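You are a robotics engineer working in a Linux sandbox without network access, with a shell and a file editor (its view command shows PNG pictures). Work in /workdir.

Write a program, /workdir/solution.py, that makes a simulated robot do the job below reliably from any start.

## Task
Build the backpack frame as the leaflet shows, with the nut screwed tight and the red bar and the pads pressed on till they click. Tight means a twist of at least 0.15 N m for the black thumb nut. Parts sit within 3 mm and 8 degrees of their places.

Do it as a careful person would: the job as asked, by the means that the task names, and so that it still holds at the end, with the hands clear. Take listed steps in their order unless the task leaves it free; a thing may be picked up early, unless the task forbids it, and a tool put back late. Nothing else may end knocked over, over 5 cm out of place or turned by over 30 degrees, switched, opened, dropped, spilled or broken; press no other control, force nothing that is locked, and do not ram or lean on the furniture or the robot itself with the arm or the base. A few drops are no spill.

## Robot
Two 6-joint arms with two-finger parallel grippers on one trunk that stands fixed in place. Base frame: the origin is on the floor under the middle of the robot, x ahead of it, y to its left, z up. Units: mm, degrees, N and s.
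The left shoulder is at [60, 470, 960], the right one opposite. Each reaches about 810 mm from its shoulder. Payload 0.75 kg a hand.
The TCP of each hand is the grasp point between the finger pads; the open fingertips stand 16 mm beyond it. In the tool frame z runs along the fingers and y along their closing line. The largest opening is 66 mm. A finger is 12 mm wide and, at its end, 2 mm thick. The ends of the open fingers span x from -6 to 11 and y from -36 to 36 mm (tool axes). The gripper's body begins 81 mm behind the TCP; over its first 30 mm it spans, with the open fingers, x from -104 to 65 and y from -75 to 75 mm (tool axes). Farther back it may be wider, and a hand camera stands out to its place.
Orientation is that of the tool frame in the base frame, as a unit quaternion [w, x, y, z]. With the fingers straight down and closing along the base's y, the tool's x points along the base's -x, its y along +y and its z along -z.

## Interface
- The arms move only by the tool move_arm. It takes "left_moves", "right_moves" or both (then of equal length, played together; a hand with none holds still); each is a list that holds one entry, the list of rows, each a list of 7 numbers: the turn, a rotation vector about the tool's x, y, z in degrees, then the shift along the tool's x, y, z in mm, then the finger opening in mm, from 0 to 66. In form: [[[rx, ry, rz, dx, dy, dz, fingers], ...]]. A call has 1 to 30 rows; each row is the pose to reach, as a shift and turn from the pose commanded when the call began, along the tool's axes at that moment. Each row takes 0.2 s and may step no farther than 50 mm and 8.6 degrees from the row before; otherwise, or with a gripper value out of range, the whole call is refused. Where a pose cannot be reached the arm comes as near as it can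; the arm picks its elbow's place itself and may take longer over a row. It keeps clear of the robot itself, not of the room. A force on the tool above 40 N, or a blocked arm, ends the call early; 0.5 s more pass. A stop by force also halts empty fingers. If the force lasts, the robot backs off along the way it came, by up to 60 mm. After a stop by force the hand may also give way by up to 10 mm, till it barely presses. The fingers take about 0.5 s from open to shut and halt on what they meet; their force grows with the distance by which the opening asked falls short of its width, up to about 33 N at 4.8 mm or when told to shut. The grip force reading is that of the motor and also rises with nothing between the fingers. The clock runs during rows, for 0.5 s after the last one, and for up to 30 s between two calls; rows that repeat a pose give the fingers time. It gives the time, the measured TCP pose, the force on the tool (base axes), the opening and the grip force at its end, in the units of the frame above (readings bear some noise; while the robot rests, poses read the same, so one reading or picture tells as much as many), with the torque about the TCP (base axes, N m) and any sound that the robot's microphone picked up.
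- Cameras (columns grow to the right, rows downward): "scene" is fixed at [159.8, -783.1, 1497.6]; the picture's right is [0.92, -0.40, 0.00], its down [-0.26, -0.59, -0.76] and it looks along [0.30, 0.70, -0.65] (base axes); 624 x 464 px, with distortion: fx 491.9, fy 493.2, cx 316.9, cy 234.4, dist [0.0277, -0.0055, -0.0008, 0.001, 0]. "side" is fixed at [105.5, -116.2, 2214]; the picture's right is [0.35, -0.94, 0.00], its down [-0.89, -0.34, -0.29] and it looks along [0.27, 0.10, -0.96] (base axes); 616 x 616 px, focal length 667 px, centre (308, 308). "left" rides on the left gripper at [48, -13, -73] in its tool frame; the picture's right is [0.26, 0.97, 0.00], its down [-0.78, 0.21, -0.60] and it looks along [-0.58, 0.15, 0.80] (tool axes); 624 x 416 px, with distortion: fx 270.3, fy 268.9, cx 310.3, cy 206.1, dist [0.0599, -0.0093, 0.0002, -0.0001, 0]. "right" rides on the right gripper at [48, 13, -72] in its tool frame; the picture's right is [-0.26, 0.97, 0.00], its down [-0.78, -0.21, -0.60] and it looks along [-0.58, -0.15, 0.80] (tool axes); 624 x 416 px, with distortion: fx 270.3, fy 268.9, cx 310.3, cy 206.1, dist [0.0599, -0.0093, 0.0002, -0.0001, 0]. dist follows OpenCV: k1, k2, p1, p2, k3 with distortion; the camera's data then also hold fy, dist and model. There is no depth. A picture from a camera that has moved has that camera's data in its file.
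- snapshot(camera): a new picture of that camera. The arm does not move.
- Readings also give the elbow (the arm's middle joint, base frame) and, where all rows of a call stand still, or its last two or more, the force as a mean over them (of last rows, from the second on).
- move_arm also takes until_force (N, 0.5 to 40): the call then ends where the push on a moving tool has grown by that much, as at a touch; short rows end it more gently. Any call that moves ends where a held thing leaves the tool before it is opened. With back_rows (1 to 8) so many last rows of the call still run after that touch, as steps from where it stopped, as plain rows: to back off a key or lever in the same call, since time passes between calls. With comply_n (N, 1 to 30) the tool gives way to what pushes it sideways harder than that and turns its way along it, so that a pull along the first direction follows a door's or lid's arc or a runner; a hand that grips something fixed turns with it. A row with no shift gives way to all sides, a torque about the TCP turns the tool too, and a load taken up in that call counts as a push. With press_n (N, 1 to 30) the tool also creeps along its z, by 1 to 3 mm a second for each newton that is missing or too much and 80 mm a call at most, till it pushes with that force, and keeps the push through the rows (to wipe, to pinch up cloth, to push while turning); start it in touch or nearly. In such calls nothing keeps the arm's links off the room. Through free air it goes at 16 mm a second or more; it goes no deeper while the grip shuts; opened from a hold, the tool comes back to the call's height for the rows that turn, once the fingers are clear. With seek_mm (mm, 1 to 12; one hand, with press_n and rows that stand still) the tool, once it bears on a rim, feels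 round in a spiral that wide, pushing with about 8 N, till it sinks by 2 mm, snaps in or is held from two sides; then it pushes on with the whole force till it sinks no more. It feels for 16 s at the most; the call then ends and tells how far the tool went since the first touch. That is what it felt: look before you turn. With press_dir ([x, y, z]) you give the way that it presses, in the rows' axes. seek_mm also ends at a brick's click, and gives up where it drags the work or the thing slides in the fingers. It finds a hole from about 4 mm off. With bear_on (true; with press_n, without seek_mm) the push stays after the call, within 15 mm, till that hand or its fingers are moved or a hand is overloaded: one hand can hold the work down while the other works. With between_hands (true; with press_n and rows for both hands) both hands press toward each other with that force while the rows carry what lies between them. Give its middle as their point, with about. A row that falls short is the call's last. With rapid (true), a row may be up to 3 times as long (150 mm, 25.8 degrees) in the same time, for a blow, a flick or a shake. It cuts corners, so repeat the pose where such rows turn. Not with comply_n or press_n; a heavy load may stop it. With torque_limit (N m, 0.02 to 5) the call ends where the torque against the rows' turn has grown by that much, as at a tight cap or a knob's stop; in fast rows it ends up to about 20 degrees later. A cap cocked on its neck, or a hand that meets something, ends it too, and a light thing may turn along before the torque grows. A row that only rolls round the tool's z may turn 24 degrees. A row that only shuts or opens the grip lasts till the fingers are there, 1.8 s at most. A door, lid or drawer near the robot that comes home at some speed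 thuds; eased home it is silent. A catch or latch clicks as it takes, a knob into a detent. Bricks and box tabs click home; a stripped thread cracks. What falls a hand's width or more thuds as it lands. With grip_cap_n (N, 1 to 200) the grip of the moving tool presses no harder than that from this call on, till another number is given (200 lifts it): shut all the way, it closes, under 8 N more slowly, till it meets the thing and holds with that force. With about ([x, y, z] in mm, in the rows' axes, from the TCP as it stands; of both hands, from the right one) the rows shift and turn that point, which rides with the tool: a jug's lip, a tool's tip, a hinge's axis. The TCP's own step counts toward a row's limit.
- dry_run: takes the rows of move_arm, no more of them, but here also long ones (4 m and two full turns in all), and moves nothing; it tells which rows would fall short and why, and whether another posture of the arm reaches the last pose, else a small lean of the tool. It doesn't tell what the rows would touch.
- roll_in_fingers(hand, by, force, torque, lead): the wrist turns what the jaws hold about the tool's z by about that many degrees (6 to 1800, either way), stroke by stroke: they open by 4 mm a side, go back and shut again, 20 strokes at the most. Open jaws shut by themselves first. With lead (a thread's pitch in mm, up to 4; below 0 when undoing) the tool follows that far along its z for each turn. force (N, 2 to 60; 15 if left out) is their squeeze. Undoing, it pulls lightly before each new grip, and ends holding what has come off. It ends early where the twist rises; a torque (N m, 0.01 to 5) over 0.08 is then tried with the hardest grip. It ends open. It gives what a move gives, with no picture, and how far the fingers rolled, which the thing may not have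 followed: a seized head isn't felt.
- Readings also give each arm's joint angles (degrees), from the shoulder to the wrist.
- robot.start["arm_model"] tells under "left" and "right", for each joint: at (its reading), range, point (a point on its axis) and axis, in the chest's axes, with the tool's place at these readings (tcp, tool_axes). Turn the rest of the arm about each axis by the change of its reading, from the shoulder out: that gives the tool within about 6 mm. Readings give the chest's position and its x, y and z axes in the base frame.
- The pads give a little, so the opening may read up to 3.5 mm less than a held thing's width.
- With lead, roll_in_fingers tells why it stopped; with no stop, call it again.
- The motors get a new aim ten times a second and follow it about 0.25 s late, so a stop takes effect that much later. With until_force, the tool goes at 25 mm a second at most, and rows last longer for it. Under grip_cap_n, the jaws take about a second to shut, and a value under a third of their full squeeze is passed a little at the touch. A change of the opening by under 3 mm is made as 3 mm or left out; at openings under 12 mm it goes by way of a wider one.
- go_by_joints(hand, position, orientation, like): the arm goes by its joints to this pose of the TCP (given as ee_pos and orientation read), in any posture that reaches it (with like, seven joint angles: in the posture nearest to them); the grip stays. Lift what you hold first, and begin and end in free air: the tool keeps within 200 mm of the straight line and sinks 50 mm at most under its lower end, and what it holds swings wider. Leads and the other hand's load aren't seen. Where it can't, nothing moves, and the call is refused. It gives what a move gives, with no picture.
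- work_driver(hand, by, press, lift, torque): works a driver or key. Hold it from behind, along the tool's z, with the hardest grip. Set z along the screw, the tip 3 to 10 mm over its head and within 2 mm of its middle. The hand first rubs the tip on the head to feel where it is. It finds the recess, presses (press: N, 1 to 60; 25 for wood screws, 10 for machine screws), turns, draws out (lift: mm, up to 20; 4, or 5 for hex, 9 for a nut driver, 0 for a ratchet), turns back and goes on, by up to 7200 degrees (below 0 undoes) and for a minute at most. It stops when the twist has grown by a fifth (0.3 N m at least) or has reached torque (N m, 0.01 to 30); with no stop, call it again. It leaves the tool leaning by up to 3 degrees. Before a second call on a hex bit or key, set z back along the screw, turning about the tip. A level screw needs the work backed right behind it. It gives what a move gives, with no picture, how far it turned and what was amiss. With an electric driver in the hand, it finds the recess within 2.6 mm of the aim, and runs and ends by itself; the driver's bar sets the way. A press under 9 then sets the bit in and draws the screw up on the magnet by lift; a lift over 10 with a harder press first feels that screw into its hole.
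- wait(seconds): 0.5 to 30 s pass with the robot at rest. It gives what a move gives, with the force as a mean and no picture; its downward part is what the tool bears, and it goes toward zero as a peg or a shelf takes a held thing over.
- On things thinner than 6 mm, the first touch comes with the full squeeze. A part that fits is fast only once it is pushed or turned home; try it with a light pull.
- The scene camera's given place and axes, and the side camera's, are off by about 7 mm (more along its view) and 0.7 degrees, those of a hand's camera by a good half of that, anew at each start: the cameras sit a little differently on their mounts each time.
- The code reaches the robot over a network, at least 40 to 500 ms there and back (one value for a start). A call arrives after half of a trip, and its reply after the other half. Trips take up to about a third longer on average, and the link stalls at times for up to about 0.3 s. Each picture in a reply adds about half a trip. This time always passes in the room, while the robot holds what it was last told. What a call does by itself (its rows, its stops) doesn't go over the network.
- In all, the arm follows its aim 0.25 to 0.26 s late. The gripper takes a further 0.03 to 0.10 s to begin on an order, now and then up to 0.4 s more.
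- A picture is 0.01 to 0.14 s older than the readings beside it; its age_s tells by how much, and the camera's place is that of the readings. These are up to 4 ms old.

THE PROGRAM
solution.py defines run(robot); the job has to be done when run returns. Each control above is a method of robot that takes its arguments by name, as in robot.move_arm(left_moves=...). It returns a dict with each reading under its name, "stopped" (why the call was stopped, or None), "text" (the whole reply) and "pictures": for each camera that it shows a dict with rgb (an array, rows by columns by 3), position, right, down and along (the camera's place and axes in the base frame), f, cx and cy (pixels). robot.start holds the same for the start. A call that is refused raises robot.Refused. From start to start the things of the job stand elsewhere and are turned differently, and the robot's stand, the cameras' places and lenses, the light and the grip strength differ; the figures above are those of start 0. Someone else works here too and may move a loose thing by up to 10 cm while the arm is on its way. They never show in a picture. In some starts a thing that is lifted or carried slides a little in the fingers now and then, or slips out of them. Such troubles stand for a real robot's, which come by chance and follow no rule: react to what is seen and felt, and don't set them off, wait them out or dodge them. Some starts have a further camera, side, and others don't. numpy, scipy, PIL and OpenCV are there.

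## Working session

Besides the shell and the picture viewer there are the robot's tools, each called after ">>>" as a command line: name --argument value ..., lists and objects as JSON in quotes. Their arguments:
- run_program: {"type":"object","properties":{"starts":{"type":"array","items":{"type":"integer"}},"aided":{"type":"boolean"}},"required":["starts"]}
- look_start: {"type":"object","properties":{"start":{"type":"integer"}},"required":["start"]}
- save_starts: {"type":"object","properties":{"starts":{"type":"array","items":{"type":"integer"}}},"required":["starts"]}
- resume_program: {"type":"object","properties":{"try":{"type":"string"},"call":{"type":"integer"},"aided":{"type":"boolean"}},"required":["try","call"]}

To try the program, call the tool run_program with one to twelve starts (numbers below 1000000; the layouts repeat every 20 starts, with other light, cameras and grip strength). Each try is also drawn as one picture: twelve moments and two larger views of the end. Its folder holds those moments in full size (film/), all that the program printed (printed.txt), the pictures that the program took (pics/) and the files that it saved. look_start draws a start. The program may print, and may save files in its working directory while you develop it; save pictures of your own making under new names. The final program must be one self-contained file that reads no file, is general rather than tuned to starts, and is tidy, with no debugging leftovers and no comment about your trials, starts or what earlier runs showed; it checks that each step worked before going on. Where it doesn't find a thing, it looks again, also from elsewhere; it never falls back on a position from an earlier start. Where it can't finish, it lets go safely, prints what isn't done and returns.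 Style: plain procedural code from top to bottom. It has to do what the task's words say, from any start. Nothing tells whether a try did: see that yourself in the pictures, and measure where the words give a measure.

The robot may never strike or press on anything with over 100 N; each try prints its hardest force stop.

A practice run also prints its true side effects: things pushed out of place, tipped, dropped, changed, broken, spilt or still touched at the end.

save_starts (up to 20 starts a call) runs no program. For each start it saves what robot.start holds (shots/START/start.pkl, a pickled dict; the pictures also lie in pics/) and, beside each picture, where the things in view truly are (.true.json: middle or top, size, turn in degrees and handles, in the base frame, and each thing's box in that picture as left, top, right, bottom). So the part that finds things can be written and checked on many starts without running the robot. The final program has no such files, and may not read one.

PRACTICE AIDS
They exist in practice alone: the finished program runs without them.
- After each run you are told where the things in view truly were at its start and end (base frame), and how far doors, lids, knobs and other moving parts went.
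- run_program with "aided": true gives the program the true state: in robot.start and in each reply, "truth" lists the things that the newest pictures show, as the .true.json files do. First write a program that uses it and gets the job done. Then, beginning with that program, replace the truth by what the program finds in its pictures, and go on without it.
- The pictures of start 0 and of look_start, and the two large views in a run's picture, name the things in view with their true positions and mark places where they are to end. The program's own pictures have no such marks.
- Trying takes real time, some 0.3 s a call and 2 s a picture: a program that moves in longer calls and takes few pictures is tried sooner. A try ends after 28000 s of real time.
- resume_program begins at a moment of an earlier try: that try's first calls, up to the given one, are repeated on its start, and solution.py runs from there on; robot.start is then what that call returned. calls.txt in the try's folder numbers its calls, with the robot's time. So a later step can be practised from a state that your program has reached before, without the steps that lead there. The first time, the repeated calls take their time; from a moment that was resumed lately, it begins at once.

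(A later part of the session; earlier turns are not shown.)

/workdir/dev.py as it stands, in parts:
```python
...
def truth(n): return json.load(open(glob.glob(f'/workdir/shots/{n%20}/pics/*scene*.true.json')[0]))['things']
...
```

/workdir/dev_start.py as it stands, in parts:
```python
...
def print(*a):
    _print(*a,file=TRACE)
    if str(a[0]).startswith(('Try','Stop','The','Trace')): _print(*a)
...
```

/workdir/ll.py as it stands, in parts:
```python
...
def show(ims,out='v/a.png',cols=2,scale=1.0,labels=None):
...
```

```bash
cd /workdir && cat dev_start.py dev.py mk.sh pr.sh an.sh ll.py; ls runs/025_start22 runs/025_start23
```

```text
import pickle, time, base64, zlib, traceback
np.set_printoptions(suppress=True,linewidth=170,precision=1,floatmode='fixed',sign=' ')
TN={'stay':'frame stay','bar':'top bar','plate':'hip plate','nut':'thumb nut','lumbar pad':'lumbar','shoulder pad':'shoulder','sheet':'frame sheet'}
TRACE=open('trace.txt','w',buffering=1); _print=print
def print(*a):
    _print(*a,file=TRACE)
    if str(a[0]).startswith(('Try','Stop','The','Trace')): _print(*a)
class Rec:
    def __init__(s,robot): s.r=robot; s.start=robot.start; s.Refused=robot.Refused; s.log=[]; s.n=globals().get('CALL0',0); s.truth=None; s.t=0; s.F=None; s.tq=[]
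    def __getattr__(s,name):
        def f(**k):
            try: rep=getattr(s.r,name)(**k)
            except s.r.Refused as e: print('   < REFUSED',name,e); s.n+=1; raise
            s.n+=1; s.t=rep.get('t',s.t)
            if name=='snapshot': s.truth=rep.get('truth'); s.log.append((s.n,name,k,dict(rep),state(False)))
            else:
                s.tq.append(rep['left_wrist_torque'][2])
                s.F={h:np.array(rep[h+'_force']) for h in HANDS}
                x=[l for l in rep['text'].split('\n') if not l.startswith(('left_','right_','chest','t:','left joints','right joints')) and l.strip()]
                if x or rep.get('stopped'): print('   <',s.n,name,x,'w',rep['left_gripper_width'],rep['right_gripper_width'])
            return rep
        return f
def state(full=True):
    W={k:v for k,v in WORLD.items() if k!='views' and (full or k in('x','P','parts'))}
    A={h:dict(a) for h,a in ARM.items()}
    keep=[(p,p.pop('shape')) for p in WORLD.get('parts',[])]
    try: return pickle.dumps((W,A))
    finally:
        for p,sh in keep: p['shape']=sh
def check(name):
    pickle.dump((R.n,state()),open(f'state_{name}.pkl','wb')); print('checkpoint',name,R.n,'t',R.t)
def restore(robot):
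    W,A=pickle.loads(zlib.decompress(base64.b64decode(STATE))); WORLD.update(W); ARM.update(A); WORLD['views']=[]
    for p in WORLD['parts']: p.update(KINDS[p['name']])
def tru(name): return ' '.join('%s/%s/%s'%([round(c) for c in t['centre']],round(t.get('yaw',0)),t.get('tilt')) for t in (R.truth or []) if TN[name] in t['name'])
def pp(T): return '%s/%.1f/%.1f'%(T[:3,3],yaw_of(T),tilt_of(T))
def brief(f): return 'none' if not f else '%d %.2f %s'%(f['met'],f['share'],f['x'])
def trace(name,after=None,before=None):
    g=globals(); f=g[name]
    def w(*a,**k):
        if before: before(*a,**k)
        r=f(*a,**k)
        if after: after(r,*a,**k)
        return r
    g[name]=w
LAST={}
trace('fit_sheet',lambda r,*a: LAST.update(sheet=r)); trace('fit_part',lambda r,*a: LAST.update(part=r))
trace('see_sheet',lambda r,*a: print('   %d sheet'%R.n,r,brief(LAST.get('sheet')),'->',WORLD['x'][SHEET_AT],tru('sheet')))
trace('see_held',lambda r,v,p: print('   %d held'%R.n,r,brief(LAST['part']),'X',p['pose'][:3,3],p['pose'][:2,2]*57,'w',ARM[p['hand']]['width'],'|',tru(p['name']) if p['name']!='stay' else ''))
trace('look_again',lambda r,v,p: print('   %d again'%R.n,p['name'],brief(LAST['part']),'%.1f'%r,pp(p['pose']),'|',tru(p['name'])))
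trace('seated',lambda r,rb,p,s: print('   %d seated'%R.n,brief(LAST['part']),r,'|',tru(p['name'])))
trace('watch_stay',lambda r,rb,p: print('   %d stay'%R.n,brief(LAST['part']),*stay_ends(p),'F',R.F['right']))
trace('see_both',lambda r,rb,p,s: print('      off',offset(p,s)))
trace('slide',before=lambda rb,P: print('  slide',P[0],P[-1],len(P)))
trace('close_on',lambda r,rb,h,G,o,ab,w: print('   %d grip'%R.n,'miss',np.array(miss_of(h,G)),'open',o,'lean %.0f'%(180-tilt_of(G)),'w',ARM[h]['width'],'q5 %.0f'%ARM[h]['read'][5]))
trace('lower',lambda r,rb,p,s,*a: print('   %d lowered'%R.n,offset(p,s),'F',R.F['left'],'q5 %.0f'%ARM['left']['read'][5]))
trace('turn_nut',lambda r,rb,f,s,*a: print('   %d turned %s'%(R.n,r),' '.join('%.2f'%t for t in R.tq[-6:-1] if f>5),'q5 %.0f'%ARM['left']['read'][5],'tcp',(inv(sheet_pose())@tool('left'))[:3,3]))
trace('release',before=lambda rb,p,*a: print('   %d release'%R.n,pp(inv(sheet_pose())@place_of(p))))
trace('lay_down',lambda r,rb,p,*a: print('  laid down',p['name'],pp(p['pose'])))
trace('search_sheet',before=lambda *a: print('  search sheet'))
trace('survey',lambda r,rb,h,names,*a: print('  survey',h,len(r),*['\n     %s %s %.2f'%(p['name'],pp(p['pose']),p['score']) for p in WORLD['parts'] if p['name'] in names and p['state']=='loose']))
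def _job(rb,step,*a):
    if step is fit_next: WORLD['job']=8-len(a[0]); print('====',a[0][0][0]); check('job%d'%WORLD['job'])
    if step is put_sheet_back: WORLD['job']=8; check('job8')
trace('persist',before=_job)
real_run=run
def run(robot):
    global R
    R=Rec(robot)
    try:
        if 'STATE' not in globals(): real_run(R)
        else:
            restore(R); note(R.start)
            if 'main' in globals(): main(R)
            else:
                for k in range(WORLD['job'],globals().get('UNTIL',8)): persist(R,fit_next,JOBS[k:])
                if 'UNTIL' not in globals(): persist(R,put_sheet_back); persist(R,withdraw)
    except Exception: print(traceback.format_exc())
    finally: pickle.dump(R.log,open('log.pkl','wb'))
import glob,pickle,sys,time,ll,json
for f in sorted(glob.glob('/workdir/src/*.py')): exec(compile(open(f).read(),f,'exec'))
np.set_printoptions(suppress=True,linewidth=180,precision=2,floatmode='fixed',sign=' ')
class Stub: pass
def boot(n):
    r=Stub(); r.start=pickle.load(open(f'/workdir/shots/{n%20}/start.pkl','rb')); set_up(r); return r
def draw(view,res,im=None,k=1):
    if im is None: im=cv2.resize((255*(view['rgb']/255.)**0.7).astype(np.uint8),None,fx=k,fy=k,interpolation=cv2.INTER_CUBIC)
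    if res is None: return im
    o=res['o']; uv=project(view,apply(res['T'],o['P']))
    for p,r,q in zip(uv,res['r'],res['q']):
        c=(0,255,0) if abs(r)<1 and q>.3 else (255,0,0)
        cv2.circle(im,(int((p[0]+.5)*k*8-4),int((p[1]+.5)*k*8-4)),int(5+2*k),c,-1,cv2.LINE_AA,3)
    return im
def truth(n): return json.load(open(glob.glob(f'/workdir/shots/{n%20}/pics/*scene*.true.json')[0]))['things']
def replay(run):
    """views of a recorded run, with the final calibration"""
    L=pickle.load(open(f'/workdir/runs/{run}/log.pkl','rb')); V=[]
    for n,name,k,rep,st in L:
        if name=='snapshot':
            W,A=pickle.loads(st); WORLD.update(W); ARM.update(A); [p.update(KINDS[p['name']]) for p in WORLD['parts']]; v=view_from(k['camera'],rep['pictures'][k['camera']]); v['n']=n; v['state']=st; v['truth']=rep.get('truth'); V.append(v)
    return V
def at(v):
    W,A=pickle.loads(v['state']); WORLD.update(W); ARM.update(A); ARM[v['hand']]['read']=v['q']; [p.update(KINDS[p['name']]) for p in WORLD['parts']]
def bright(v): return (255*np.clip(v['rgb']/np.percentile(v['rgb'],99.5),0,1)**.8).astype(np.uint8)
def crop(v,f,k=4,r=50,T=None):
    im=draw(v,f,k=k); c=np.clip(project(v,(f['T'] if T is None else T)[:3,3]).astype(int),0,(623,415))
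    im=np.pad(im,((r*k,r*k),(r*k,r*k),(0,0)))
    return im[c[1]*k:(c[1]+2*r)*k,c[0]*k:(c[0]+2*r)*k]
#!/bin/bash
# usage: mk.sh [exp.py [state.pkl]]
cat src/*.py > solution.py
if [ -n "$2" ]; then python - "$2" >> solution.py <<'P'
import pickle,sys,zlib,base64
n,s=pickle.load(open(sys.argv[1],'rb')); print('CALL0=%d\nSTATE=%r'%(n,base64.b64encode(zlib.compress(s)))); print('resume at call',n,file=sys.stderr)
P
fi
if [ -n "$1" ]; then cat dev_start.py $1 >> solution.py; fi
python -m py_compile solution.py
#!/bin/bash
d=${1:-$(ls -d runs/* | tail -1)}; cat $d/trace.txt | sed 's/np.float64//g; s/array//g' | cut -c1-${2:-330}
#!/bin/bash
for r in runs/$1_*; do echo "== $r"; ./pr.sh $r 170 | grep "Trying again\|Stopped\|Traceback\|REFUSED\|laid down\|search sheet\|[dt] False\|  < .*\(stop\|reach\|thud\|crack\|left the\)"; done
import pickle,sys,cv2,numpy as np
def load(run): return pickle.load(open(f'runs/{run}/log.pkl','rb'))
def pics(run):
    out={}; last=None
    for tag,r,c in load(run):
        if 'snap' in tag:
            cam=tag.split('_')[1]
            k=tag[5:]
            while k in out: k+='+'
            out[k]=dict(r['pictures'][cam],read=last,cam=cam,truth=r.get('truth'))
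        else: last=r
    return out
def show(ims,out='v/a.png',cols=2,scale=1.0,labels=None):
    ims=[cv2.resize(i,None,fx=scale,fy=scale,interpolation=cv2.INTER_AREA if scale<1 else cv2.INTER_CUBIC) for i in ims]
    h=max(i.shape[0] for i in ims); w=max(i.shape[1] for i in ims); rows=(len(ims)+cols-1)//cols
    M=np.zeros((rows*h,cols*w,3),np.uint8)
    for k,i in enumerate(ims):
        i=np.ascontiguousarray(i)
        if labels: cv2.putText(i,str(labels[k]),(3,14),0,0.5,(255,255,0),1)
        M[k//cols*h:k//cols*h+i.shape[0],k%cols*w:k%cols*w+i.shape[1]]=i
    cv2.imwrite(out,M[...,::-1])
runs/025_start22:
calls.txt
film
film.png
pics
printed.txt
solution.py
trace.txt

runs/025_start23:
calls.txt
film
film.png
log.pkl
pics
printed.txt
solution.py
state_job0.pkl
trace.txt
```

```bash
cd /workdir && for s in 22 30 34 36; do echo "== $s"; cat runs/025_start$s/printed.txt | tail -5; cat runs/025_start$s/trace.txt | tail; tail -3 runs/025_start$s/calls.txt; done; ./pr.sh runs/025_start23 260
```

```text
== 22
  survey left 4 
     bar [ 547.9  274.1  748.5]/-4.0/0.5 0.96 
     plate [ 549.0  359.1  756.0]/176.1/0.3 0.98 
     lumbar pad [ 328.6  256.2  748.8]/163.3/1.0 0.87 
     shoulder pad [ 417.0  371.1  748.4]/86.1/2.4 0.95 
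     shoulder pad [ 354.3  375.4  748.6]/86.1/2.0 0.94 
     nut [ 412.1  276.5  748.6]/0.0/1.1 0.91
  survey right 4 
     stay [ 508.1 -369.6  755.7]/178.5/0.1 0.97 
     stay [ 506.4 -429.0  756.7]/178.2/0.5 0.95
41 86.1 s move_arm
42 86.3 s snapshot
43 94.7 s move_arm
== 30
     shoulder pad [ 402.1  352.0  747.3]/89.8/1.7 0.95 
     shoulder pad [ 311.6  342.0  745.1]/173.4/9.7 0.73 
     nut [ 417.1  284.8  747.2]/0.0/2.1 0.91
  survey right 4 
     stay [ 503.0 -364.0  754.5]/12.5/0.0 0.97 
     stay [ 515.5 -422.2  755.7]/12.4/0.0 0.96
==== stay
checkpoint job0 43 t 103.1
   47 again stay 100 0.90 [-0.1  0.5  0.6  0.0  0.1  0.1] 0.8 [ 502.8 -363.6  755.1]/12.5/0.1 | [501, -360, 761]/103/90 [514, -419, 761]/103/90
   49 again stay 101 0.98 [ 0.0  0.3  0.5  0.0  0.5  0.2] 0.6 [ 502.7 -363.3  755.6]/12.7/0.6 | [501, -360, 761]/103/90 [514, -419, 761]/103/90
53 127.4 s move_arm
54 129.7 s move_arm
55 131.9 s move_arm
== 34
40 87.0 s move_arm
41 87.3 s snapshot
42 96.7 s move_arm
== 36
  survey left 4 
     bar [ 526.4  265.7  746.8]/0.5/2.4 0.88 
     plate [ 522.0  350.5  755.5]/0.3/0.7 0.98 
     lumbar pad [ 362.2  243.7  748.5]/107.7/2.3 0.79 
     shoulder pad [ 390.0  352.9  747.9]/90.4/0.5 0.91 
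     shoulder pad [ 296.3  367.5  747.0]/118.7/7.1 0.84 
     nut [ 469.5  219.1  746.0]/0.0/4.2 0.84
  survey right 4 
     stay [ 494.3 -429.6  755.1]/173.1/0.4 0.89 
     stay [ 499.9 -370.2  753.1]/173.2/0.3 0.88
41 88.5 s move_arm
42 89.0 s snapshot
43 99.5 s move_arm
  survey left 4 
     bar [ 609.9  285.1  748.2]/1.0/0.7 0.95 
     plate [ 604.3  369.9  755.1]/1.0/0.4 0.98 
     lumbar pad [ 426.1  274.7  747.1]/91.2/1.2 0.82 
     shoulder pad [ 471.4  370.3  748.0]/91.1/2.0 0.93 
     shoulder pad [ 409.0  369.2  747.7]/91.1/0.9 0.90 
     nut [ 502.6  248.6  747.0]/-0.6/6.8 0.89
  survey right 4 
     stay [ 602.0 -417.3  755.5]/6.6/1.2 0.94 
     stay [ 592.9 -358.7  754.8]/6.9/0.5 0.91
==== stay
checkpoint job0 43 t 99.9
   47 again stay 93 0.88 [ 2.5  0.3 -0.4  0.0  0.2 -0.0] 2.6 [ 595.3 -358.1  754.3]/6.8/0.7 | [594, -354, 761]/97/90 [601, -413, 761]/97/90
   49 again stay 90 0.99 [ 0.4 -0.7  0.3 -0.0  0.3  0.2] 0.9 [ 595.7 -358.8  754.6]/7.0/1.1 | [594, -354, 761]/97/90 [601, -413, 761]/97/90
   54 grip miss [ 0.8  0.6  0.2] open 30 lean 20 w 8.8 q5 15
   < 56 move_arm ['stopped in row 20 (right hand): the held thing left the tool; the commanded pose is now the measured one'] w 66.1 0.0
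Trying again: the stay slipped out of the fingers
  survey right 2 
     stay [ 602.0 -417.3  755.5]/6.6/1.2 0.94 
     stay [ 500.7 -197.6  751.8]/65.9/0.4 0.80
  slide [526.1  25.6 -90.2] [516.1  25.6 -95.2] 2
   69 sheet False 28 0.09 [ 0.2 12.3  0.6  0.0 -0.1 -7.6] -> [526.1  25.6 743.0 -90.2] [478, 75, 755]/-100/0
  search sheet
   72 sheet False 31 0.13 [ 8.8  8.3  0.1  0.0 -0.0 -0.3] -> [526.1  25.6 743.0 -90.2] [478, 75, 755]/-100/0
   76 again stay 87 0.80 [-2.4 -3.8 -6.8 -0.0 -0.5  0.6] 8.2 [ 503.1 -201.3  745.1]/66.4/0.1 | [509, -179, 747]/156/89 [601, -413, 761]/97/90
   78 again stay 70 0.78 [-2.1 -1.1 -2.1 -0.0 -0.9  0.1] 3.2 [ 503.2 -203.6  743.1]/66.5/1.0 | [509, -179, 747]/156/89 [601, -413, 761]/97/90
   83 grip miss [ 1.5  1.5  0.2] open 30 lean 20 w 8.4 q5 -75
   < 85 move_arm ['stopped in row 5 (right hand): the held thing left the tool; the commanded pose is now the measured one'] w 66.1 0.0
Trying again: the stay slipped out of the fingers
Stopped, as not found: stay. Not done: stay, stay, bar, plate, nut, lumbar pad, shoulder pad, shoulder pad.
```

```bash
cd /workdir && for s in 29 20 32 28; do echo "== $s"; ./pr.sh runs/025_start$s 220 | head -70; done
```

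```text
== 29
  survey left 4 
     bar [ 543.5  271.0  748.1]/-0.0/1.6 0.88 
     plate [ 540.5  355.9  755.4]/-0.0/0.5 0.98 
     lumbar pad [ 325.0  218.7  748.2]/50.3/8.1 0.85 
     shoulder pad [ 407.8  359.0  748.4]/90.1/1.7 0.94 
     shoulder pad [ 326.9  329.9  749.2]/176.2/1.5 0.82 
     nut [ 446.3  204.1  743.8]/-0.3/5.8 0.84
  survey right 4 
     stay [ 516.8 -396.6  758.4]/10.0/0.4 0.97 
     stay [ 506.1 -337.9  758.6]/9.9/0.8 0.97
==== stay
checkpoint job0 43 t 112.4
   47 again stay 107 0.90 [-0.0  0.0  0.1  0.0 -0.3  0.3] 0.1 [ 506.0 -337.8  758.7]/10.2/0.5 | [505, -336, 761]/101/90 [516, -395, 761]/101/90
   49 again stay 84 0.99 [ 0.1 -0.3  0.3 -0.0  0.1  0.1] 0.5 [ 506.2 -338.1  759.0]/10.3/0.6 | [505, -336, 761]/101/90 [516, -395, 761]/101/90
   55 grip miss [ 1.0  0.8  0.5] open 30 lean 21 w 8.4 q5 55
   59 held True 61 1.00 [-0.6 -0.3  0.2  0.0 -0.8 -0.3] X [-85.7  -0.3  51.0] [-19.0  -0.0] w 8.4 | 
   62 sheet True 349 0.99 [ 0.1  0.0  0.1 -0.1 -0.0  0.0] -> [475.4  27.9 743.2 -90.7] [470, 30, 755]/-90/0
   62 stay 37 0.82 [ 0.3  0.8 -0.9  0.0  0.2  0.1] [ 44.9 -63.0   7.3] [294.9 -62.9  10.1] F [ 0.0 -0.9  3.4]
   65 sheet True 350 0.99 [ 0.0 -0.1  0.1 -0.1 -0.0 -0.0] -> [475.4  27.9 743.2 -90.7] [470, 30, 755]/-90/0
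   65 stay 35 0.83 [-0.4  0.1 -0.6  0.0 -0.6  0.6] [ -4.3 -62.5   5.7] [245.7 -60.5   5.1] F [-4.6 -3.6  1.5]
   67 sheet True 350 0.99 [ 0.0 -0.1  0.1 -0.1 -0.0 -0.0] -> [475.4  27.9 743.2 -90.7] [470, 30, 755]/-90/0
   67 stay 63 0.84 [ 0.6 -0.0 -0.6 -0.0 -0.1 -0.2] [-99.3 -62.1   6.4] [150.7 -62.5   6.4] F [-3.8 -4.0  1.4]
   69 sheet True 355 0.98 [-2.7  1.1  0.0 -0.0  0.0 -0.2] -> [476.5  30.5 743.2 -90.9] [471, 33, 755]/-90/0
   69 stay 63 0.87 [-0.0 -0.1 -0.4 -0.0 -0.1  0.1] [-136.4  -61.7    3.4] [113.6 -60.9   6.2] F [-5.9 -6.3  2.2]
   69 release [-11.3 -61.3  -0.2]/-179.8/0.7
   73 sheet True 298 0.99 [-0.7  0.0  0.5  0.1  0.1  0.1] -> [476.4  30.9 743.3 -90.8] [471, 33, 755]/-90/0
   73 again stay 78 1.00 [ 0.7  0.2 -1.1  0.0  0.5 -0.0] 1.4 [ 415.3   43.5  741.9]/89.3/1.2 | [410, 45, 749]/180/90 [516, -395, 761]/101/90
==== stay
checkpoint job1 73 t 188.2
  slide [476.4  30.9 -90.8] [ 476.4   10.9 -115.8] 7
   78 sheet True 343 0.96 [ 0.3  0.5  0.4  0.1  0.0  0.0] -> [476.7  30.6 743.3 -90.8] [471, 33, 755]/-90/0
   83 grip miss [ 0.4  0.1  0.1] open 32 lean 0 w 19.4 q5 51
   88 sheet True 333 0.99 [-0.1 -0.3 -0.3 -0.0  0.0 -0.1] -> [ 479.5   12.0  743.3 -114.9] [475, 14, 755]/-114/0
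   92 again stay 112 0.93 [-0.9 -0.3 -0.8 -0.0  0.1  0.3] 1.2 [ 516.0 -397.0  757.7]/10.2/0.4 | [424, 50, 749]/156/90 [516, -395, 761]/101/90
   94 again stay 89 1.00 [ 0.3 -1.0  1.2 -0.0  0.5  0.2] 1.6 [ 516.5 -397.9  758.9]/10.4/0.9 | [424, 50, 749]/156/90 [516, -395, 761]/101/90
   102 grip miss [ 1.3  0.4  0.6] open 30 lean 25 w 8.4 q5 62
   < 104 move_arm ['stopped in row 3 (right hand): the held thing left the tool; the commanded pose is now the measured one'] w 66.0 0.0
Trying again: the stay slipped out of the fingers
  survey right 2 
     stay [ 550.0 -392.3  756.6]/10.2/0.7 0.89
   117 again stay 100 0.83 [-4.1 -0.0 -0.9  0.0  0.0  0.0] 4.2 [ 546.1 -393.1  755.8]/10.2/0.7 | [424, 50, 749]/156/90 [515, -396, 761]/101/90
   119 again stay 86 0.95 [-2.3  0.1  1.9  0.0  0.4  0.3] 3.0 [ 543.9 -393.4  757.7]/10.5/1.2 | [424, 50, 749]/156/90 [515, -396, 761]/101/90
   125 grip miss [ 1.7  1.1  0.4] open 30 lean 25 w 8.6 q5 55
   129 held True 47 0.79 [-1.8  0.8  2.0  0.0 -1.2  0.2] X [-85.4   0.8  49.7] [-19.3  -0.2] w 8.6 | 
   134 sheet True 294 0.99 [ 0.1  0.5  0.6 -0.0 -0.0  0.1] -> [ 480.0   11.7  743.3 -114.8] [475, 14, 755]/-114/0
   134 stay 31 0.73 [ 0.0 -0.8 -0.1 -0.0 -0.2 -0.6] [ 45.6  64.5   9.1] [ 295.5   60.2   10.5] F [-1.6 -1.1  3.5]
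   138 sheet True 292 0.99 [-0.3 -0.1  0.2 -0.0 -0.0 -0.0] -> [ 480.1   12.0  743.3 -114.8] [475, 15, 755]/-114/0
   138 stay 34 0.84 [-0.4 -0.6  0.5 -0.0 -0.3 -0.7] [-4.8 63.7  6.0] [ 245.2   61.5    6.3] F [-6.0 -3.1  1.9]
   140 sheet False 61 0.21 [-7.2  0.3  0.1 -0.0 -0.0  1.3] -> [ 480.1   12.0  743.3 -114.8] [493, 58, 755]/-113/0
Trying again: the sheet does not show
   141 release [ 26.7  62.8   1.3]/180.0/0.6
   146 again stay 89 0.82 [-2.2  0.1 -2.6  0.0 -0.6  0.8] 3.5 [525.0 -40.6 742.0]/65.9/0.1 | [441, 93, 749]/157/90 [511, -60, 749]/157/90
   148 again stay 80 0.95 [-1.4 -0.1  1.1 -0.0  0.3 -0.0] 1.7 [524.5 -41.8 743.1]/65.9/0.3 | [441, 93, 749]/157/90 [511, -60, 749]/157/90
   155 grip miss [ 0.1  0.3  0.1] open 30 lean 20 w 8.6 q5 -44
   157 sheet False 63 0.21 [-7.0  1.2 -0.3 -0.0  0.1  1.5] -> [ 480.1   12.0  743.3 -114.8] [493, 58, 755]/-113/0
Trying again: the sheet does not show
   158 release [ 26.7  61.3   1.2]/-179.7/0.3
   163 again stay 90 0.83 [-2.6  0.1 -2.1  0.0 -0.5 -0.1] 3.3 [523.5 -40.2 742.6]/65.4/0.2 | [441, 93, 749]/157/90 [510, -57, 749]/156/90
   165 again stay 82 0.95 [-2.0 -0.1  0.8 -0.0  0.3 -0.1] 2.1 [522.8 -41.9 743.4]/65.3/0.1 | [441, 93, 749]/157/90 [510, -57, 749]/156/90
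   171 grip miss [ 0.8  1.4  0.2] open 30 lean 20 w 8.6 q5 -44
   173 sheet False 60 0.19 [-7.1 -0.0  0.1 -0.0 -0.0  1.3] -> [ 480.1   12.0  743.3 -114.8] [493, 58, 755]/-113/0
Trying again: the sheet does not show
   174 release [ 27.2  61.5   0.8]/-179.8/0.3
   179 again stay 89 0.82 [-2.6 -0.4 -1.8 -0.0 -0.5 -0.2] 3.2 [523.8 -41.0 742.4]/65.2/0.2 | [441, 93, 749]/157/90 [512, -54, 749]/156/90
   181 again stay 84 0.95 [-1.6 -0.4  0.8 -0.0  0.4 -0.1] 1.9 [523.5 -42.5 743.2]/65.1/0.2 | [441, 93, 749]/157/90 [512, -54, 749]/156/90
   191 grip miss [ 0.7 -0.0  0.1] open 30 lean 20 w 8.6 q5 -43
   193 sheet False 60 0.21 [-7.2  0.6 -0.1 -0.0  0.0  1.3] -> [ 480.1   12.0  743.3 -114.8] [493, 58, 755]/-113/0
Trying again: the sheet does not show
   194 release [27.6 61.9 -0.9]/180.0/0.8
   199 again stay 92 0.88 [-3.7 -0.3 -2.8 -0.0  0.6 -0.1] 4.6 [523.5 -42.4 739.8]/65.1/1.4 | [441, 93, 749]/157/90 [514, -50, 749]/156/90
== 20
  survey left 4 
     bar [ 590.9  286.1  749.7]/-3.7/0.8 0.94 
     plate [ 591.9  371.0  756.5]/176.5/0.2 0.98 
     lumbar pad [ 388.4  295.8  749.1]/75.6/0.3 0.90 
     shoulder pad [ 460.3  382.1  748.8]/86.6/2.3 0.94 
     shoulder pad [ 377.6  393.0  748.4]/106.0/15.0 0.87 
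     nut [ 481.3  291.9  749.1]/-0.0/0.6 0.91
  survey right 4 
     stay [ 584.3 -386.5  756.2]/156.0/0.0 0.97 
     stay [ 545.2 -434.7  756.1]/155.8/0.7 0.76
==== stay
checkpoint job0 43 t 109.3
   47 again stay 110 0.92 [-0.2  0.0  0.9 -0.0  0.4 -0.1] 1.0 [ 584.1 -386.4  757.1]/-24.1/0.4 | [585, -385, 761]/66/90 [560, -440, 761]/66/90
   49 again stay 91 1.00 [ 0.2 -0.5  1.0 -0.0  0.6  0.3] 1.2 [ 584.2 -387.0  758.1]/-23.7/1.0 | [585, -385, 761]/66/90 [560, -440, 761]/66/90
   54 grip miss [ 0.4 -0.2  0.1] open 30 lean 20 w 8.2 q5 72
   58 held True 46 1.00 [-1.1  0.2 -1.5  0.0 -0.4 -0.2] X [-83.3   0.2  54.1] [-20.0   0.0] w 8.2 | 
   60 sheet True 341 0.99 [ 0.2  0.1  0.4 -0.0 -0.1 -0.0] -> [520.1  28.9 743.2 -90.1] [520, 30, 755]/-90/0
   60 stay 41 0.89 [ 1.0 -0.1 -2.0 -0.0  0.4 -0.2] [ 44.9 -61.7   5.7] [294.8 -62.7   9.5] F [ 0.7 -0.1  3.4]
   < 61 move_arm ['stopped in row 6 (right hand): the held thing left the tool; the commanded pose is now the measured one'] w 66.0 0.0
Trying again: the stay slipped out of the fingers
  survey right 2 
     stay [ 545.2 -434.7  756.1]/155.8/0.7 0.76 
     stay [ 463.0 -136.8  746.5]/89.6/1.8 0.95
  slide [520.1  28.9 -90.1] [ 520.1   28.9 -100.1] 3
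   74 sheet True 335 0.99 [ 0.2  0.5  0.4  0.0 -0.0  0.1] -> [520.4  28.7 743.2 -90.0] [520, 30, 755]/-90/0
   78 grip miss [ 2.1  1.6  0.3] open 32 lean 0 w 19.1 q5 50
   83 sheet True 314 0.99 [-0.1 -0.7 -0.6 -0.1  0.1 -0.2] -> [519.7  28.5 743.2 -99.6] [520, 30, 755]/-100/0
Trying again: the stay is not where it was
  survey right 2 
     stay [ 545.2 -434.7  756.1]/155.8/0.7 0.76 
     stay [ 441.1 -122.2  745.8]/98.7/1.3 0.96
  slide [519.7  28.5 -99.6] [549.7  38.5 -89.6] 5
   97 sheet True 326 0.98 [-0.2  0.6  0.0  0.0  0.1  0.0] -> [520.2  28.4 743.2 -99.5] [520, 30, 755]/-100/0
   101 grip miss [ 0.2 -0.2  0.2] open 32 lean 0 w 19.1 q5 62
   106 sheet True 324 1.00 [-0.6 -0.2 -0.1  0.0  0.0 -0.1] -> [547.9  35.8 743.2 -90.6] [548, 37, 755]/-90/0
Trying again: the stay is not where it was
  survey right 2 
     stay [ 545.2 -434.7  756.1]/155.8/0.7 0.76 
     stay [ 484.9 -131.9  748.2]/79.4/1.9 0.94
  slide [547.9  35.8 -90.6] [ 547.9   35.8 -100.6] 3
   120 sheet True 332 0.98 [-0.1  0.3  0.2  0.1  0.0  0.1] -> [548.1  35.7 743.3 -90.5] [548, 37, 755]/-90/0
   124 grip miss [ 0.9  0.5  0.3] open 32 lean 0 w 19.1 q5 53
   129 sheet True 311 0.99 [-0.3  0.2 -0.2 -0.0 -0.0 -0.0] -> [552.4  37.9 743.2 -99.8] [552, 39, 755]/-100/0
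Trying again: the stay is not where it was
  survey right 2 
     stay [ 545.2 -434.7  756.1]/155.8/0.7 0.76 
     stay [ 470.7 -115.4  745.8]/87.1/0.9 0.95
  slide [552.4  37.9 -99.8] [582.4  17.9 -89.8] 7
   143 sheet True 334 0.99 [ 0.2  0.1  0.2  0.0  0.0  0.0] -> [552.4  37.6 743.3 -99.8] [552, 39, 755]/-100/0
   149 grip miss [ 0.9  1.3  0.2] open 32 lean 0 w 19.1 q5 65
   154 sheet True 321 0.99 [-0.3 -0.8 -0.3 -0.0  0.0 -0.2] -> [584.9  22.4 743.3 -89.2] [585, 24, 755]/-89/0
Trying again: the stay is not where it was
  survey right 2 
     stay [ 545.2 -434.7  756.1]/155.8/0.7 0.76 
     stay [ 513.0 -148.3  747.2]/74.3/0.4 0.92
   167 again bar 111 0.77 [-0.4  0.4 -2.3  1.1  0.7  0.2] 2.6 [ 591.6  285.8  747.2]/-3.5/0.1 | [591, 287, 756]/-94/0
   172 grip miss [ 1.0  0.2  0.2] open 50 lean 0 w 32.7 q5 -17
   174 held True 141 0.92 [-0.1 -0.0 -0.9 -0.1 -0.1 -0.1] X [ 3.2 -0.0 21.4] [ 0.2  0.1] w 32.7 | [591, 289, 800]/-93/0
   177 release [-138.7 -168.1   -3.0]/134.3/0.5
  laid down bar [ 416.0  158.0  740.3]/45.0/0.0
   181 again bar 115 0.77 [ 0.5 -1.1 -1.1 -0.1 -0.8  0.1] 1.9 [ 414.4  157.9  739.3]/45.0/0.4 | [414, 159, 748]/-45/0
   186 grip miss [ 1.0 -0.5  0.2] open 50 lean 0 w 32.7 q5 -87
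   188 held True 138 0.90 [ 0.3 -0.0 -1.0 -0.1 -0.2 -0.2] X [ 3.9 -0.0 22.2] [-0.1  0.1] w 32.7 | [415, 160, 800]/-45/0
   190 release [-137.6 -167.1   -0.9]/133.9/0.6
  laid down bar [ 416.0  158.0  740.3]/45.0/0.0
   194 again bar 115 0.77 [ 0.0 -0.1 -0.9 -0.3 -0.7  0.2] 0.9 [ 415.6  157.6  739.5]/45.1/0.4 | [415, 159, 748]/-45/0
   198 grip miss [ 0.5  0.4  0.1] open 50 lean 0 w 32.7 q5 -87
   200 held True 139 0.90 [ 0.3 -0.1 -1.9 -0.4 -0.2  0.0] X [ 3.4 -0.1 22.2] [-0.1  0.4] w 32.7 | [417, 159, 798]/-44/0
   202 release [-138.2 -168.8   -1.3]/134.0/0.2
  laid down bar [ 416.0  158.0  740.3]/45.0/0.0
== 32
Stopped, as not found: lumbar pad. Not done: stay, stay, bar, plate, nut, lumbar pad, shoulder pad, shoulder pad.
== 28
  survey left 4 
     bar [ 643.0  304.6  747.0]/-0.9/1.9 0.89 
     plate [ 639.3  390.2  756.6]/179.0/0.8 0.98 
     lumbar pad [ 434.7  265.0  749.2]/5.4/0.3 0.83 
     shoulder pad [ 507.5  395.1  748.7]/89.1/0.9 0.94 
     shoulder pad [ 421.3  462.3  747.2]/100.9/6.3 0.84 
     nut [ 525.9  284.7  748.0]/0.2/2.7 0.91
  survey right 4 
     stay [ 541.9 -350.1  755.4]/166.7/0.5 0.96 
     stay [ 562.8 -293.3  755.1]/166.7/0.2 0.92
==== stay
checkpoint job0 43 t 105.6
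  slide [575.7  68.9 -91.0] [ 545.7   68.9 -106.0] 4
   46 sheet True 346 0.96 [ 0.3  0.2  0.1  0.0 -0.0  0.0] -> [575.8  68.7 743.8 -91.0] [570, 80, 755]/-90/0
   49 grip miss [ 0.7  1.1  0.4] open 32 lean 0 w 19.2 q5 66
   54 sheet True 342 1.00 [-0.2  0.1 -0.8 -0.1  0.1 -0.2] -> [ 547.1   68.0  743.8 -105.9] [541, 79, 755]/-105/0
   58 again stay 95 0.87 [-1.9  0.7 -1.7  0.0  0.8  0.1] 2.6 [ 561.2 -292.2  753.5]/-13.2/1.0 | [557, -279, 761]/78/90 [545, -338, 761]/78/90
   60 again stay 92 0.96 [-2.8  0.1  0.5  0.0 -0.1  0.2] 2.9 [ 558.6 -291.5  754.0]/-13.1/0.9 | [557, -279, 761]/78/90 [545, -338, 761]/78/90
   67 grip miss [ 0.7  2.2  0.1] open 30 lean 20 w 8.4 q5 68
   71 held True 31 1.00 [-2.2 -0.3  1.2  0.0 -0.4 -0.3] X [-84.4  -0.3  48.9] [-19.9   0.0] w 8.4 | 
   75 sheet True 356 0.99 [-0.3 -0.4 -0.3 -0.1  0.1 -0.1] -> [ 546.9   68.1  743.8 -106.0] [541, 79, 755]/-105/0
   75 stay 38 0.93 [-0.5 -0.8  0.3 -0.0 -0.2 -0.0] [ 45.6 -60.0  10.7] [295.6 -61.0  10.6] F [-5.4 -3.2  2.9]
   80 sheet True 355 0.99 [-0.1  0.0 -0.1 -0.0  0.0  0.0] -> [ 546.9   68.1  743.8 -106.0] [541, 79, 755]/-105/0
   80 stay 36 0.85 [-0.6 -0.0 -0.3 -0.0 -0.5 -0.0] [ -2.9 -61.5   5.4] [247.1 -62.2   5.2] F [-6.2 -4.4  1.8]
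   82 sheet True 387 1.00 [-14.5   3.3  -0.1   0.0   0.0  -0.9] -> [ 554.1   81.1  743.8 -106.9] [548, 92, 755]/-106/0
   82 stay 65 0.89 [ 0.5  0.3 -0.4  0.0 -0.1  0.0] [-80.0 -64.0   3.0] [170.0 -61.5   5.8] F [-7.8 -7.2  2.0]
   84 sheet True 381 0.98 [-3.9 -0.1 -0.0  0.0  0.0 -0.5] -> [ 555.0   84.7  743.8 -107.4] [549, 96, 755]/-106/0
   84 stay 72 0.87 [ 0.2 -0.7 -0.6 -0.0 -0.3  0.0] [-135.8  -63.2    2.9] [114.2 -60.7   5.0] F [ -9.6 -12.6   3.0]
   84 release [-10.7 -61.9  -1.0]/-179.4/0.5
   88 sheet True 271 0.98 [-0.1 -0.8  0.1 -0.1  0.0  0.1] -> [ 554.3   84.9  743.8 -107.4] [549, 96, 755]/-106/0
   88 again stay 65 1.00 [ 2.0  0.1 -1.5  0.0  0.3 -0.1] 2.5 [ 499.7  115.3  741.3]/73.0/0.7 | [493, 125, 749]/164/90 [545, -338, 761]/78/90
==== stay
checkpoint job1 88 t 215.1
  slide [ 554.3   84.9 -107.4] [ 524.3   64.9 -127.4] 7
   93 sheet True 345 0.96 [-0.1  0.6 -0.1  0.0  0.1 -0.0] -> [ 554.8   84.8  743.8 -107.4] [549, 96, 755]/-106/0
   97 grip miss [ 0.9  0.6  0.1] open 32 lean 0 w 19.2 q5 86
   102 sheet True 338 0.99 [ 0.1  0.3 -0.5 -0.1  0.0 -0.1] -> [ 527.4   65.4  743.7 -126.5] [522, 76, 755]/-126/0
   106 again stay 100 0.92 [-0.0  0.6 -0.4  0.0  0.0  0.0] 0.7 [ 542.0 -349.6  755.0]/-13.3/0.5 | [479, 121, 749]/145/90 [545, -338, 761]/78/90
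   108 again stay 81 0.99 [ 0.6 -0.1  0.1 -0.0  0.0  0.2] 0.6 [ 542.5 -349.8  755.2]/-13.2/0.5 | [479, 121, 749]/145/90 [545, -338, 761]/78/90
   113 grip miss [ 1.6  1.0  0.3] open 30 lean 20 w 8.4 q5 66
   117 held True 29 1.00 [-0.2 -0.3  1.5  0.0 -0.6 -0.3] X [-86.9  -0.3  50.4] [-19.5   0.0] w 8.4 | 
   121 sheet True 327 0.99 [-0.2  0.0  0.1  0.0  0.0 -0.2] -> [ 527.4   65.5  743.7 -126.7] [522, 76, 755]/-126/0
   121 stay 37 1.00 [-0.1 -1.0  0.3 -0.0 -0.2 -0.2] [ 44.3  64.4   9.8] [ 294.3   64.6   10.3] F [-5.5 -3.5  3.1]
   124 sheet True 331 0.99 [-0.2  0.4 -0.1  0.0  0.0 -0.0] -> [ 527.7   65.4  743.7 -126.7] [522, 76, 755]/-126/0
   124 stay 36 0.85 [-0.2 -0.5 -0.0 -0.0 -0.2 -0.3] [-3.7 61.7  4.5] [ 246.3   61.3    5.8] F [-5.7 -4.2  2.8]
   126 sheet True 328 0.98 [-0.0  0.1 -0.1  0.0  0.0  0.0] -> [ 527.7   65.4  743.7 -126.7] [522, 76, 755]/-126/0
   126 stay 71 0.92 [ 1.0 -0.1 -0.4  0.0 -0.3  0.2] [-98.2  63.0   4.3] [ 151.8   63.4    5.3] F [-7.8 -6.9  2.3]
   128 sheet True 329 0.97 [-2.3  0.0 -0.1  0.0  0.1  0.3] -> [ 528.9   67.2  743.7 -126.4] [524, 78, 755]/-125/0
   128 stay 69 0.93 [-0.0  0.2  0.2  0.0 -0.3 -0.1] [-136.3   62.7    3.6] [ 113.7   61.1    4.9] F [-11.2 -11.3   2.7]
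   128 release [-11.2  61.9  -0.8]/179.6/0.3
   132 sheet True 236 0.99 [ 0.5  0.1  0.3 -0.1  0.0  0.1] -> [ 528.7   66.8  743.7 -126.2] [524, 78, 755]/-125/0
   132 again stay 66 1.00 [ 1.3  0.1 -1.2  0.0  0.3  0.2] 1.8 [ 586.0   40.6  741.7]/53.5/0.6 | [481, 123, 749]/145/90 [581, 52, 749]/145/90
==== bar
checkpoint job2 132 t 319.1
  slide [ 528.7   66.8 -126.2] [ 518.7   86.8 -151.2] 6
   137 sheet True 236 0.96 [ 0.0  0.3  0.2  0.1  0.0  0.1] -> [ 528.8   66.7  743.7 -126.1] [524, 78, 755]/-125/0
   140 grip miss [ 0.8  0.3  0.2] open 32 lean 0 w 19.2 q5 90
   145 sheet True 238 0.99 [ 0.2  0.3 -0.5 -0.1  0.0 -0.2] -> [ 517.8   86.3  743.6 -151.3] [512, 98, 755]/-150/0
   148 again bar 110 0.75 [-1.2  0.1  0.3 -2.0  0.1 -0.0] 1.2 [ 644.1  304.6  747.2]/-1.0/0.4 | [635, 315, 756]/-90/0
   153 grip miss [ 1.0 -0.0  0.2] open 50 lean 8 w 32.6 q5 -10
   155 held True 148 0.96 [ 0.4  0.4 -0.4  0.1 -0.0 -0.0] X [  3.3   0.4  21.2] [-7.9 -0.1] w 32.6 | [635, 316, 800]/-90/0
   157 sheet True 108 0.98 [-0.3  0.4  0.5  0.0  0.1 -0.1] -> [ 517.9   86.0  743.7 -151.4] [512, 98, 755]/-150/0
   157 held True 148 0.98 [-0.1 -0.0 -4.6 -0.2  0.1  0.1] X [  4.0   0.3  25.7] [-8.0  0.1] w 32.6 | [403, 38, 795]/-151/1
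      off [-1.1 -2.3 42.1 -0.4  0.3 -0.1]
   160 sheet True 87 0.90 [-0.1  0.1  0.3  0.0  0.0  0.1] -> [ 517.9   85.8  743.7 -151.3] [512, 98, 755]/-150/0
   160 held True 142 0.95 [-0.1 -0.0  0.1 -0.1  0.0  0.0] X [  4.1   0.3  25.6] [-8.0  0.1] w 32.6 | [406, 38, 767]/-151/0
      off [-0.0  0.3 15.1  0.1 -0.2 -0.3]
   164 lowered [-0.8  0.1  0.2 -0.1 -0.0 -0.0] F [-2.1  1.8  5.0] q5 17
   < 165 move_arm ['heard: snap'] w 32.6 66.0
   165 release [122.1  -0.4  -0.9]/90.0/0.2
```

View /workdir/runs/025_start23/film.png

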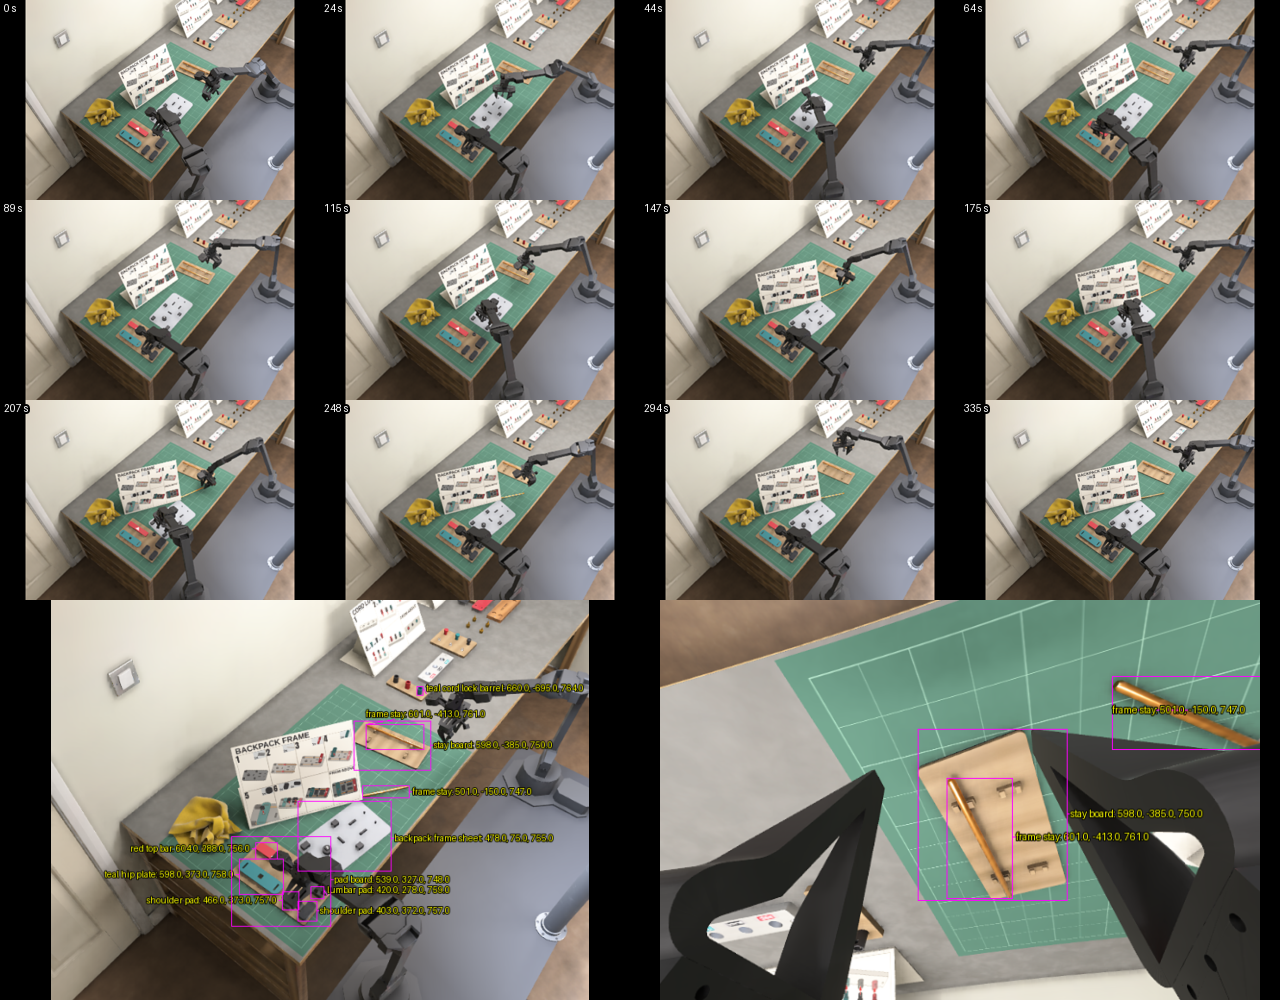

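```bash
cd /workdir && ls runs/025_start23/film runs/025_start23/pics | head -70; sed -n 44,90p runs/025_start23/calls.txt; cat runs/025_start23/printed.txt; python -c "
import cv2,glob,ll
f=sorted(glob.glob('runs/025_start23/film/*'))
ll.show([cv2.imread(x)[...,::-1] for x in f[5:9]])
"
```

```text
runs/025_start23/film:
00_0s.png
01_24s.png
02_44s.png
03_64s.png
04_89s.png
05_115s.png
06_147s.png
07_175s.png
08_207s.png
09_248s.png
10_294s.png
11_335s.png

runs/025_start23/pics:
000_left.json
000_left.png
000_right.json
000_right.png
000_scene.json
000_scene.png
000_side.json
000_side.png
006_right.json
006_right.png
008_right.json
008_right.png
011_right.json
011_right.png
013_right.json
013_right.png
016_right.json
016_right.png
020_left.json
020_left.png
022_left.json
022_left.png
025_left.json
025_left.png
027_left.json
027_left.png
030_left.json
030_left.png
034_left.json
034_left.png
036_left.json
036_left.png
039_left.json
039_left.png
042_left.json
042_left.png
046_right.json
046_right.png
048_right.json
048_right.png
051_right.json
051_right.png
054_right.json
054_right.png
061_right.json
061_right.png
064_right.json
064_right.png
082_right.json
082_right.png
085_right.json
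085_right.png
090_left.json
090_left.png
094_left.json
44 106.1 s move_arm
45 108.0 s move_arm
46 110.7 s move_arm
47 111.3 s snapshot
48 115.2 s move_arm
49 116.2 s snapshot
50 121.0 s move_arm
51 122.8 s move_arm
52 125.8 s move_arm
53 127.7 s move_arm
54 129.2 s move_arm
55 131.6 s move_arm
56 136.8 s move_arm
57 138.8 s move_arm
58 139.9 s go_by_joints
59 141.5 s move_arm
60 143.1 s move_arm
61 147.4 s move_arm
62 152.9 s move_arm
63 153.3 s snapshot
64 157.0 s move_arm
65 157.9 s snapshot
66 165.9 s move_arm
67 170.7 s move_arm
68 172.5 s move_arm
69 172.9 s snapshot
70 175.1 s move_arm
71 179.9 s move_arm
72 180.3 s snapshot
73 186.5 s move_arm
74 188.3 s move_arm
75 192.0 s move_arm
76 192.4 s snapshot
77 196.3 s move_arm
78 196.7 s snapshot
79 201.1 s move_arm
80 203.0 s move_arm
81 205.3 s move_arm
82 207.3 s move_arm
83 209.4 s move_arm
84 211.6 s move_arm
85 214.0 s move_arm
86 215.4 s move_arm
87 216.5 s go_by_joints
88 218.0 s move_arm
89 219.6 s move_arm
90 224.6 s move_arm
Trying again: the stay slipped out of the fingers
Trying again: the stay slipped out of the fingers
Stopped, as not found: stay. Not done: stay, stay, bar, plate, nut, lumbar pad, shoulder pad, shoulder pad.
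```

View /workdir/v/a.png

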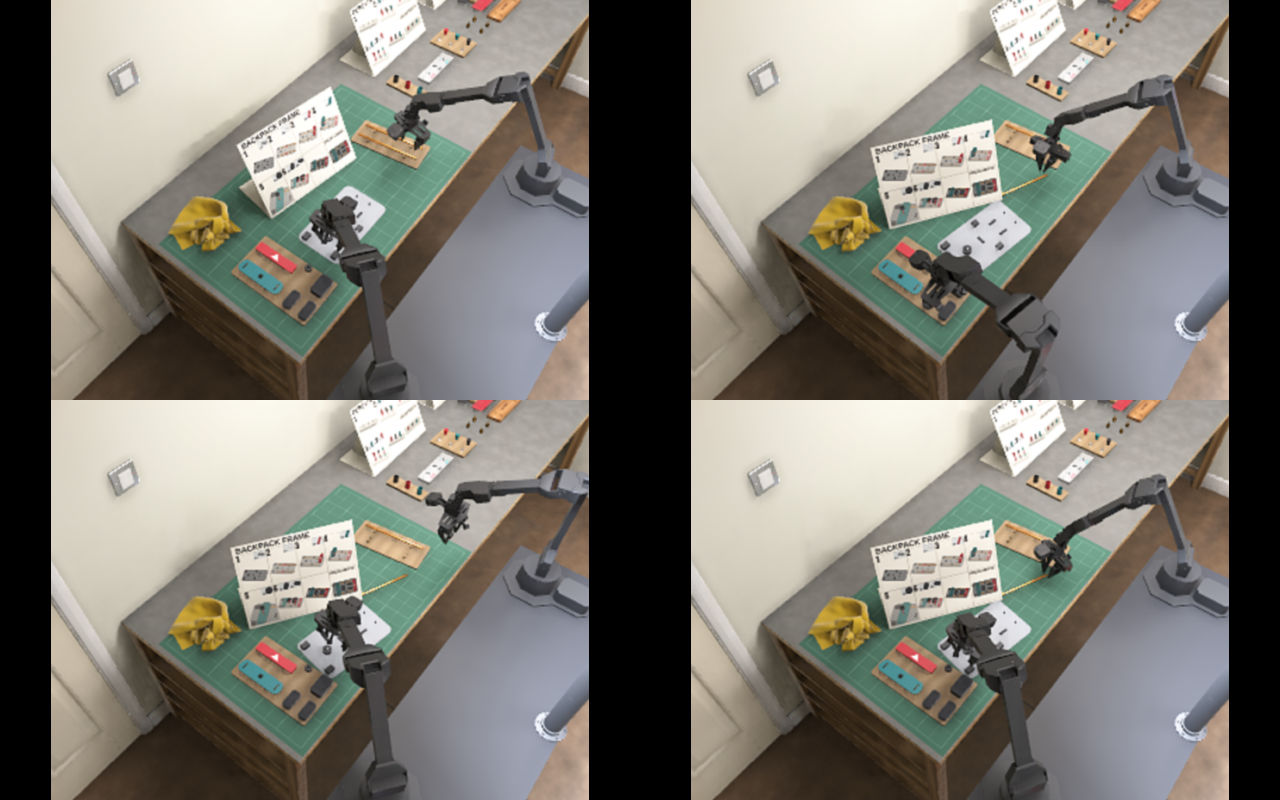

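```bash
cd /workdir && cat > t.py <<'E'
exec(open('dev.py').read())
print([ (t['name']) for t in truth(3)])
for n in range(20):
    T=truth(n); 
    print(n,*['%s %s/%s'%(t['name'][:12],[round(c) for c in t['centre']],round(t.get('yaw',0))) for t in T if any(k in t['name'] for k in('eaflet','sheet','stay board','pad board','card','instr'))])
print(json.dumps(truth(3),indent=0)[:200])
E
python t.py
```

```text
['frame stay', 'frame stay', 'teal hip plate', 'red top bar', 'black thumb nut', 'shoulder pad', 'shoulder pad', 'lumbar pad', 'pad board', 'backpack frame sheet']
0 pad board [528, 331, 748]/-94 backpack fra [520, 30, 755]/-90
1 pad board [520, 305, 748]/-90 backpack fra [520, 30, 755]/-90
2 pad board [478, 322, 748]/-94 backpack fra [470, 30, 755]/-90
3 pad board [539, 327, 748]/-89 backpack fra [520, 30, 755]/-90
4 pad board [520, 255, 748]/-90 backpack fra [520, -20, 755]/-90
5 pad board [570, 355, 748]/-90 backpack fra [570, 80, 755]/-90
6 backpack fra [520, 80, 755]/-90 pad board [520, 355, 748]/-90 stay board [563, -327, 750]/-73
7 pad board [470, 255, 748]/-90 backpack fra [470, -20, 755]/-90
8 backpack fra [570, 80, 755]/-90 pad board [570, 355, 748]/-90 stay board [551, -310, 750]/-102
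9 pad board [472, 314, 748]/-89 backpack fra [470, 30, 755]/-90 stay board [511, -366, 750]/-79 leaflet [757, -33, 873]/-91
10 pad board [470, 305, 748]/-90 backpack fra [470, 30, 755]/-90
11 pad board [470, 355, 748]/-90 backpack fra [470, 80, 755]/-90
12 backpack fra [470, 30, 755]/-90 pad board [470, 305, 748]/-90 leaflet [755, -42, 873]/-88
13 pad board [520, 255, 748]/-90 backpack fra [520, -20, 755]/-90
14 pad board [570, 305, 748]/-90 backpack fra [570, 30, 755]/-90
15 backpack fra [520, 130, 755]/-90 pad board [528, 427, 748]/-91 stay board [538, -314, 750]/-114
16 pad board [470, 305, 748]/-90 backpack fra [470, 30, 755]/-90 leaflet [751, -68, 873]/-85
17 backpack fra [520, 30, 755]/-90 pad board [524, 331, 748]/-92
18 pad board [520, 405, 748]/-90 backpack fra [520, 130, 755]/-90 stay board [499, -303, 750]/-74
19 pad board [520, 355, 748]/-90 backpack fra [520, 80, 755]/-90
[
{
"name": "frame stay",
"centre": [
594.0,
-354.0,
761.0
],
"size": [
10.0,
10.0,
250.0
],
"yaw": 97.0,
"tilt": 90,
"foot_top_z": [
755.0,
767.0
],
"box": [
339,
130,
413,
154
]
},
{
"name": "frame 
```

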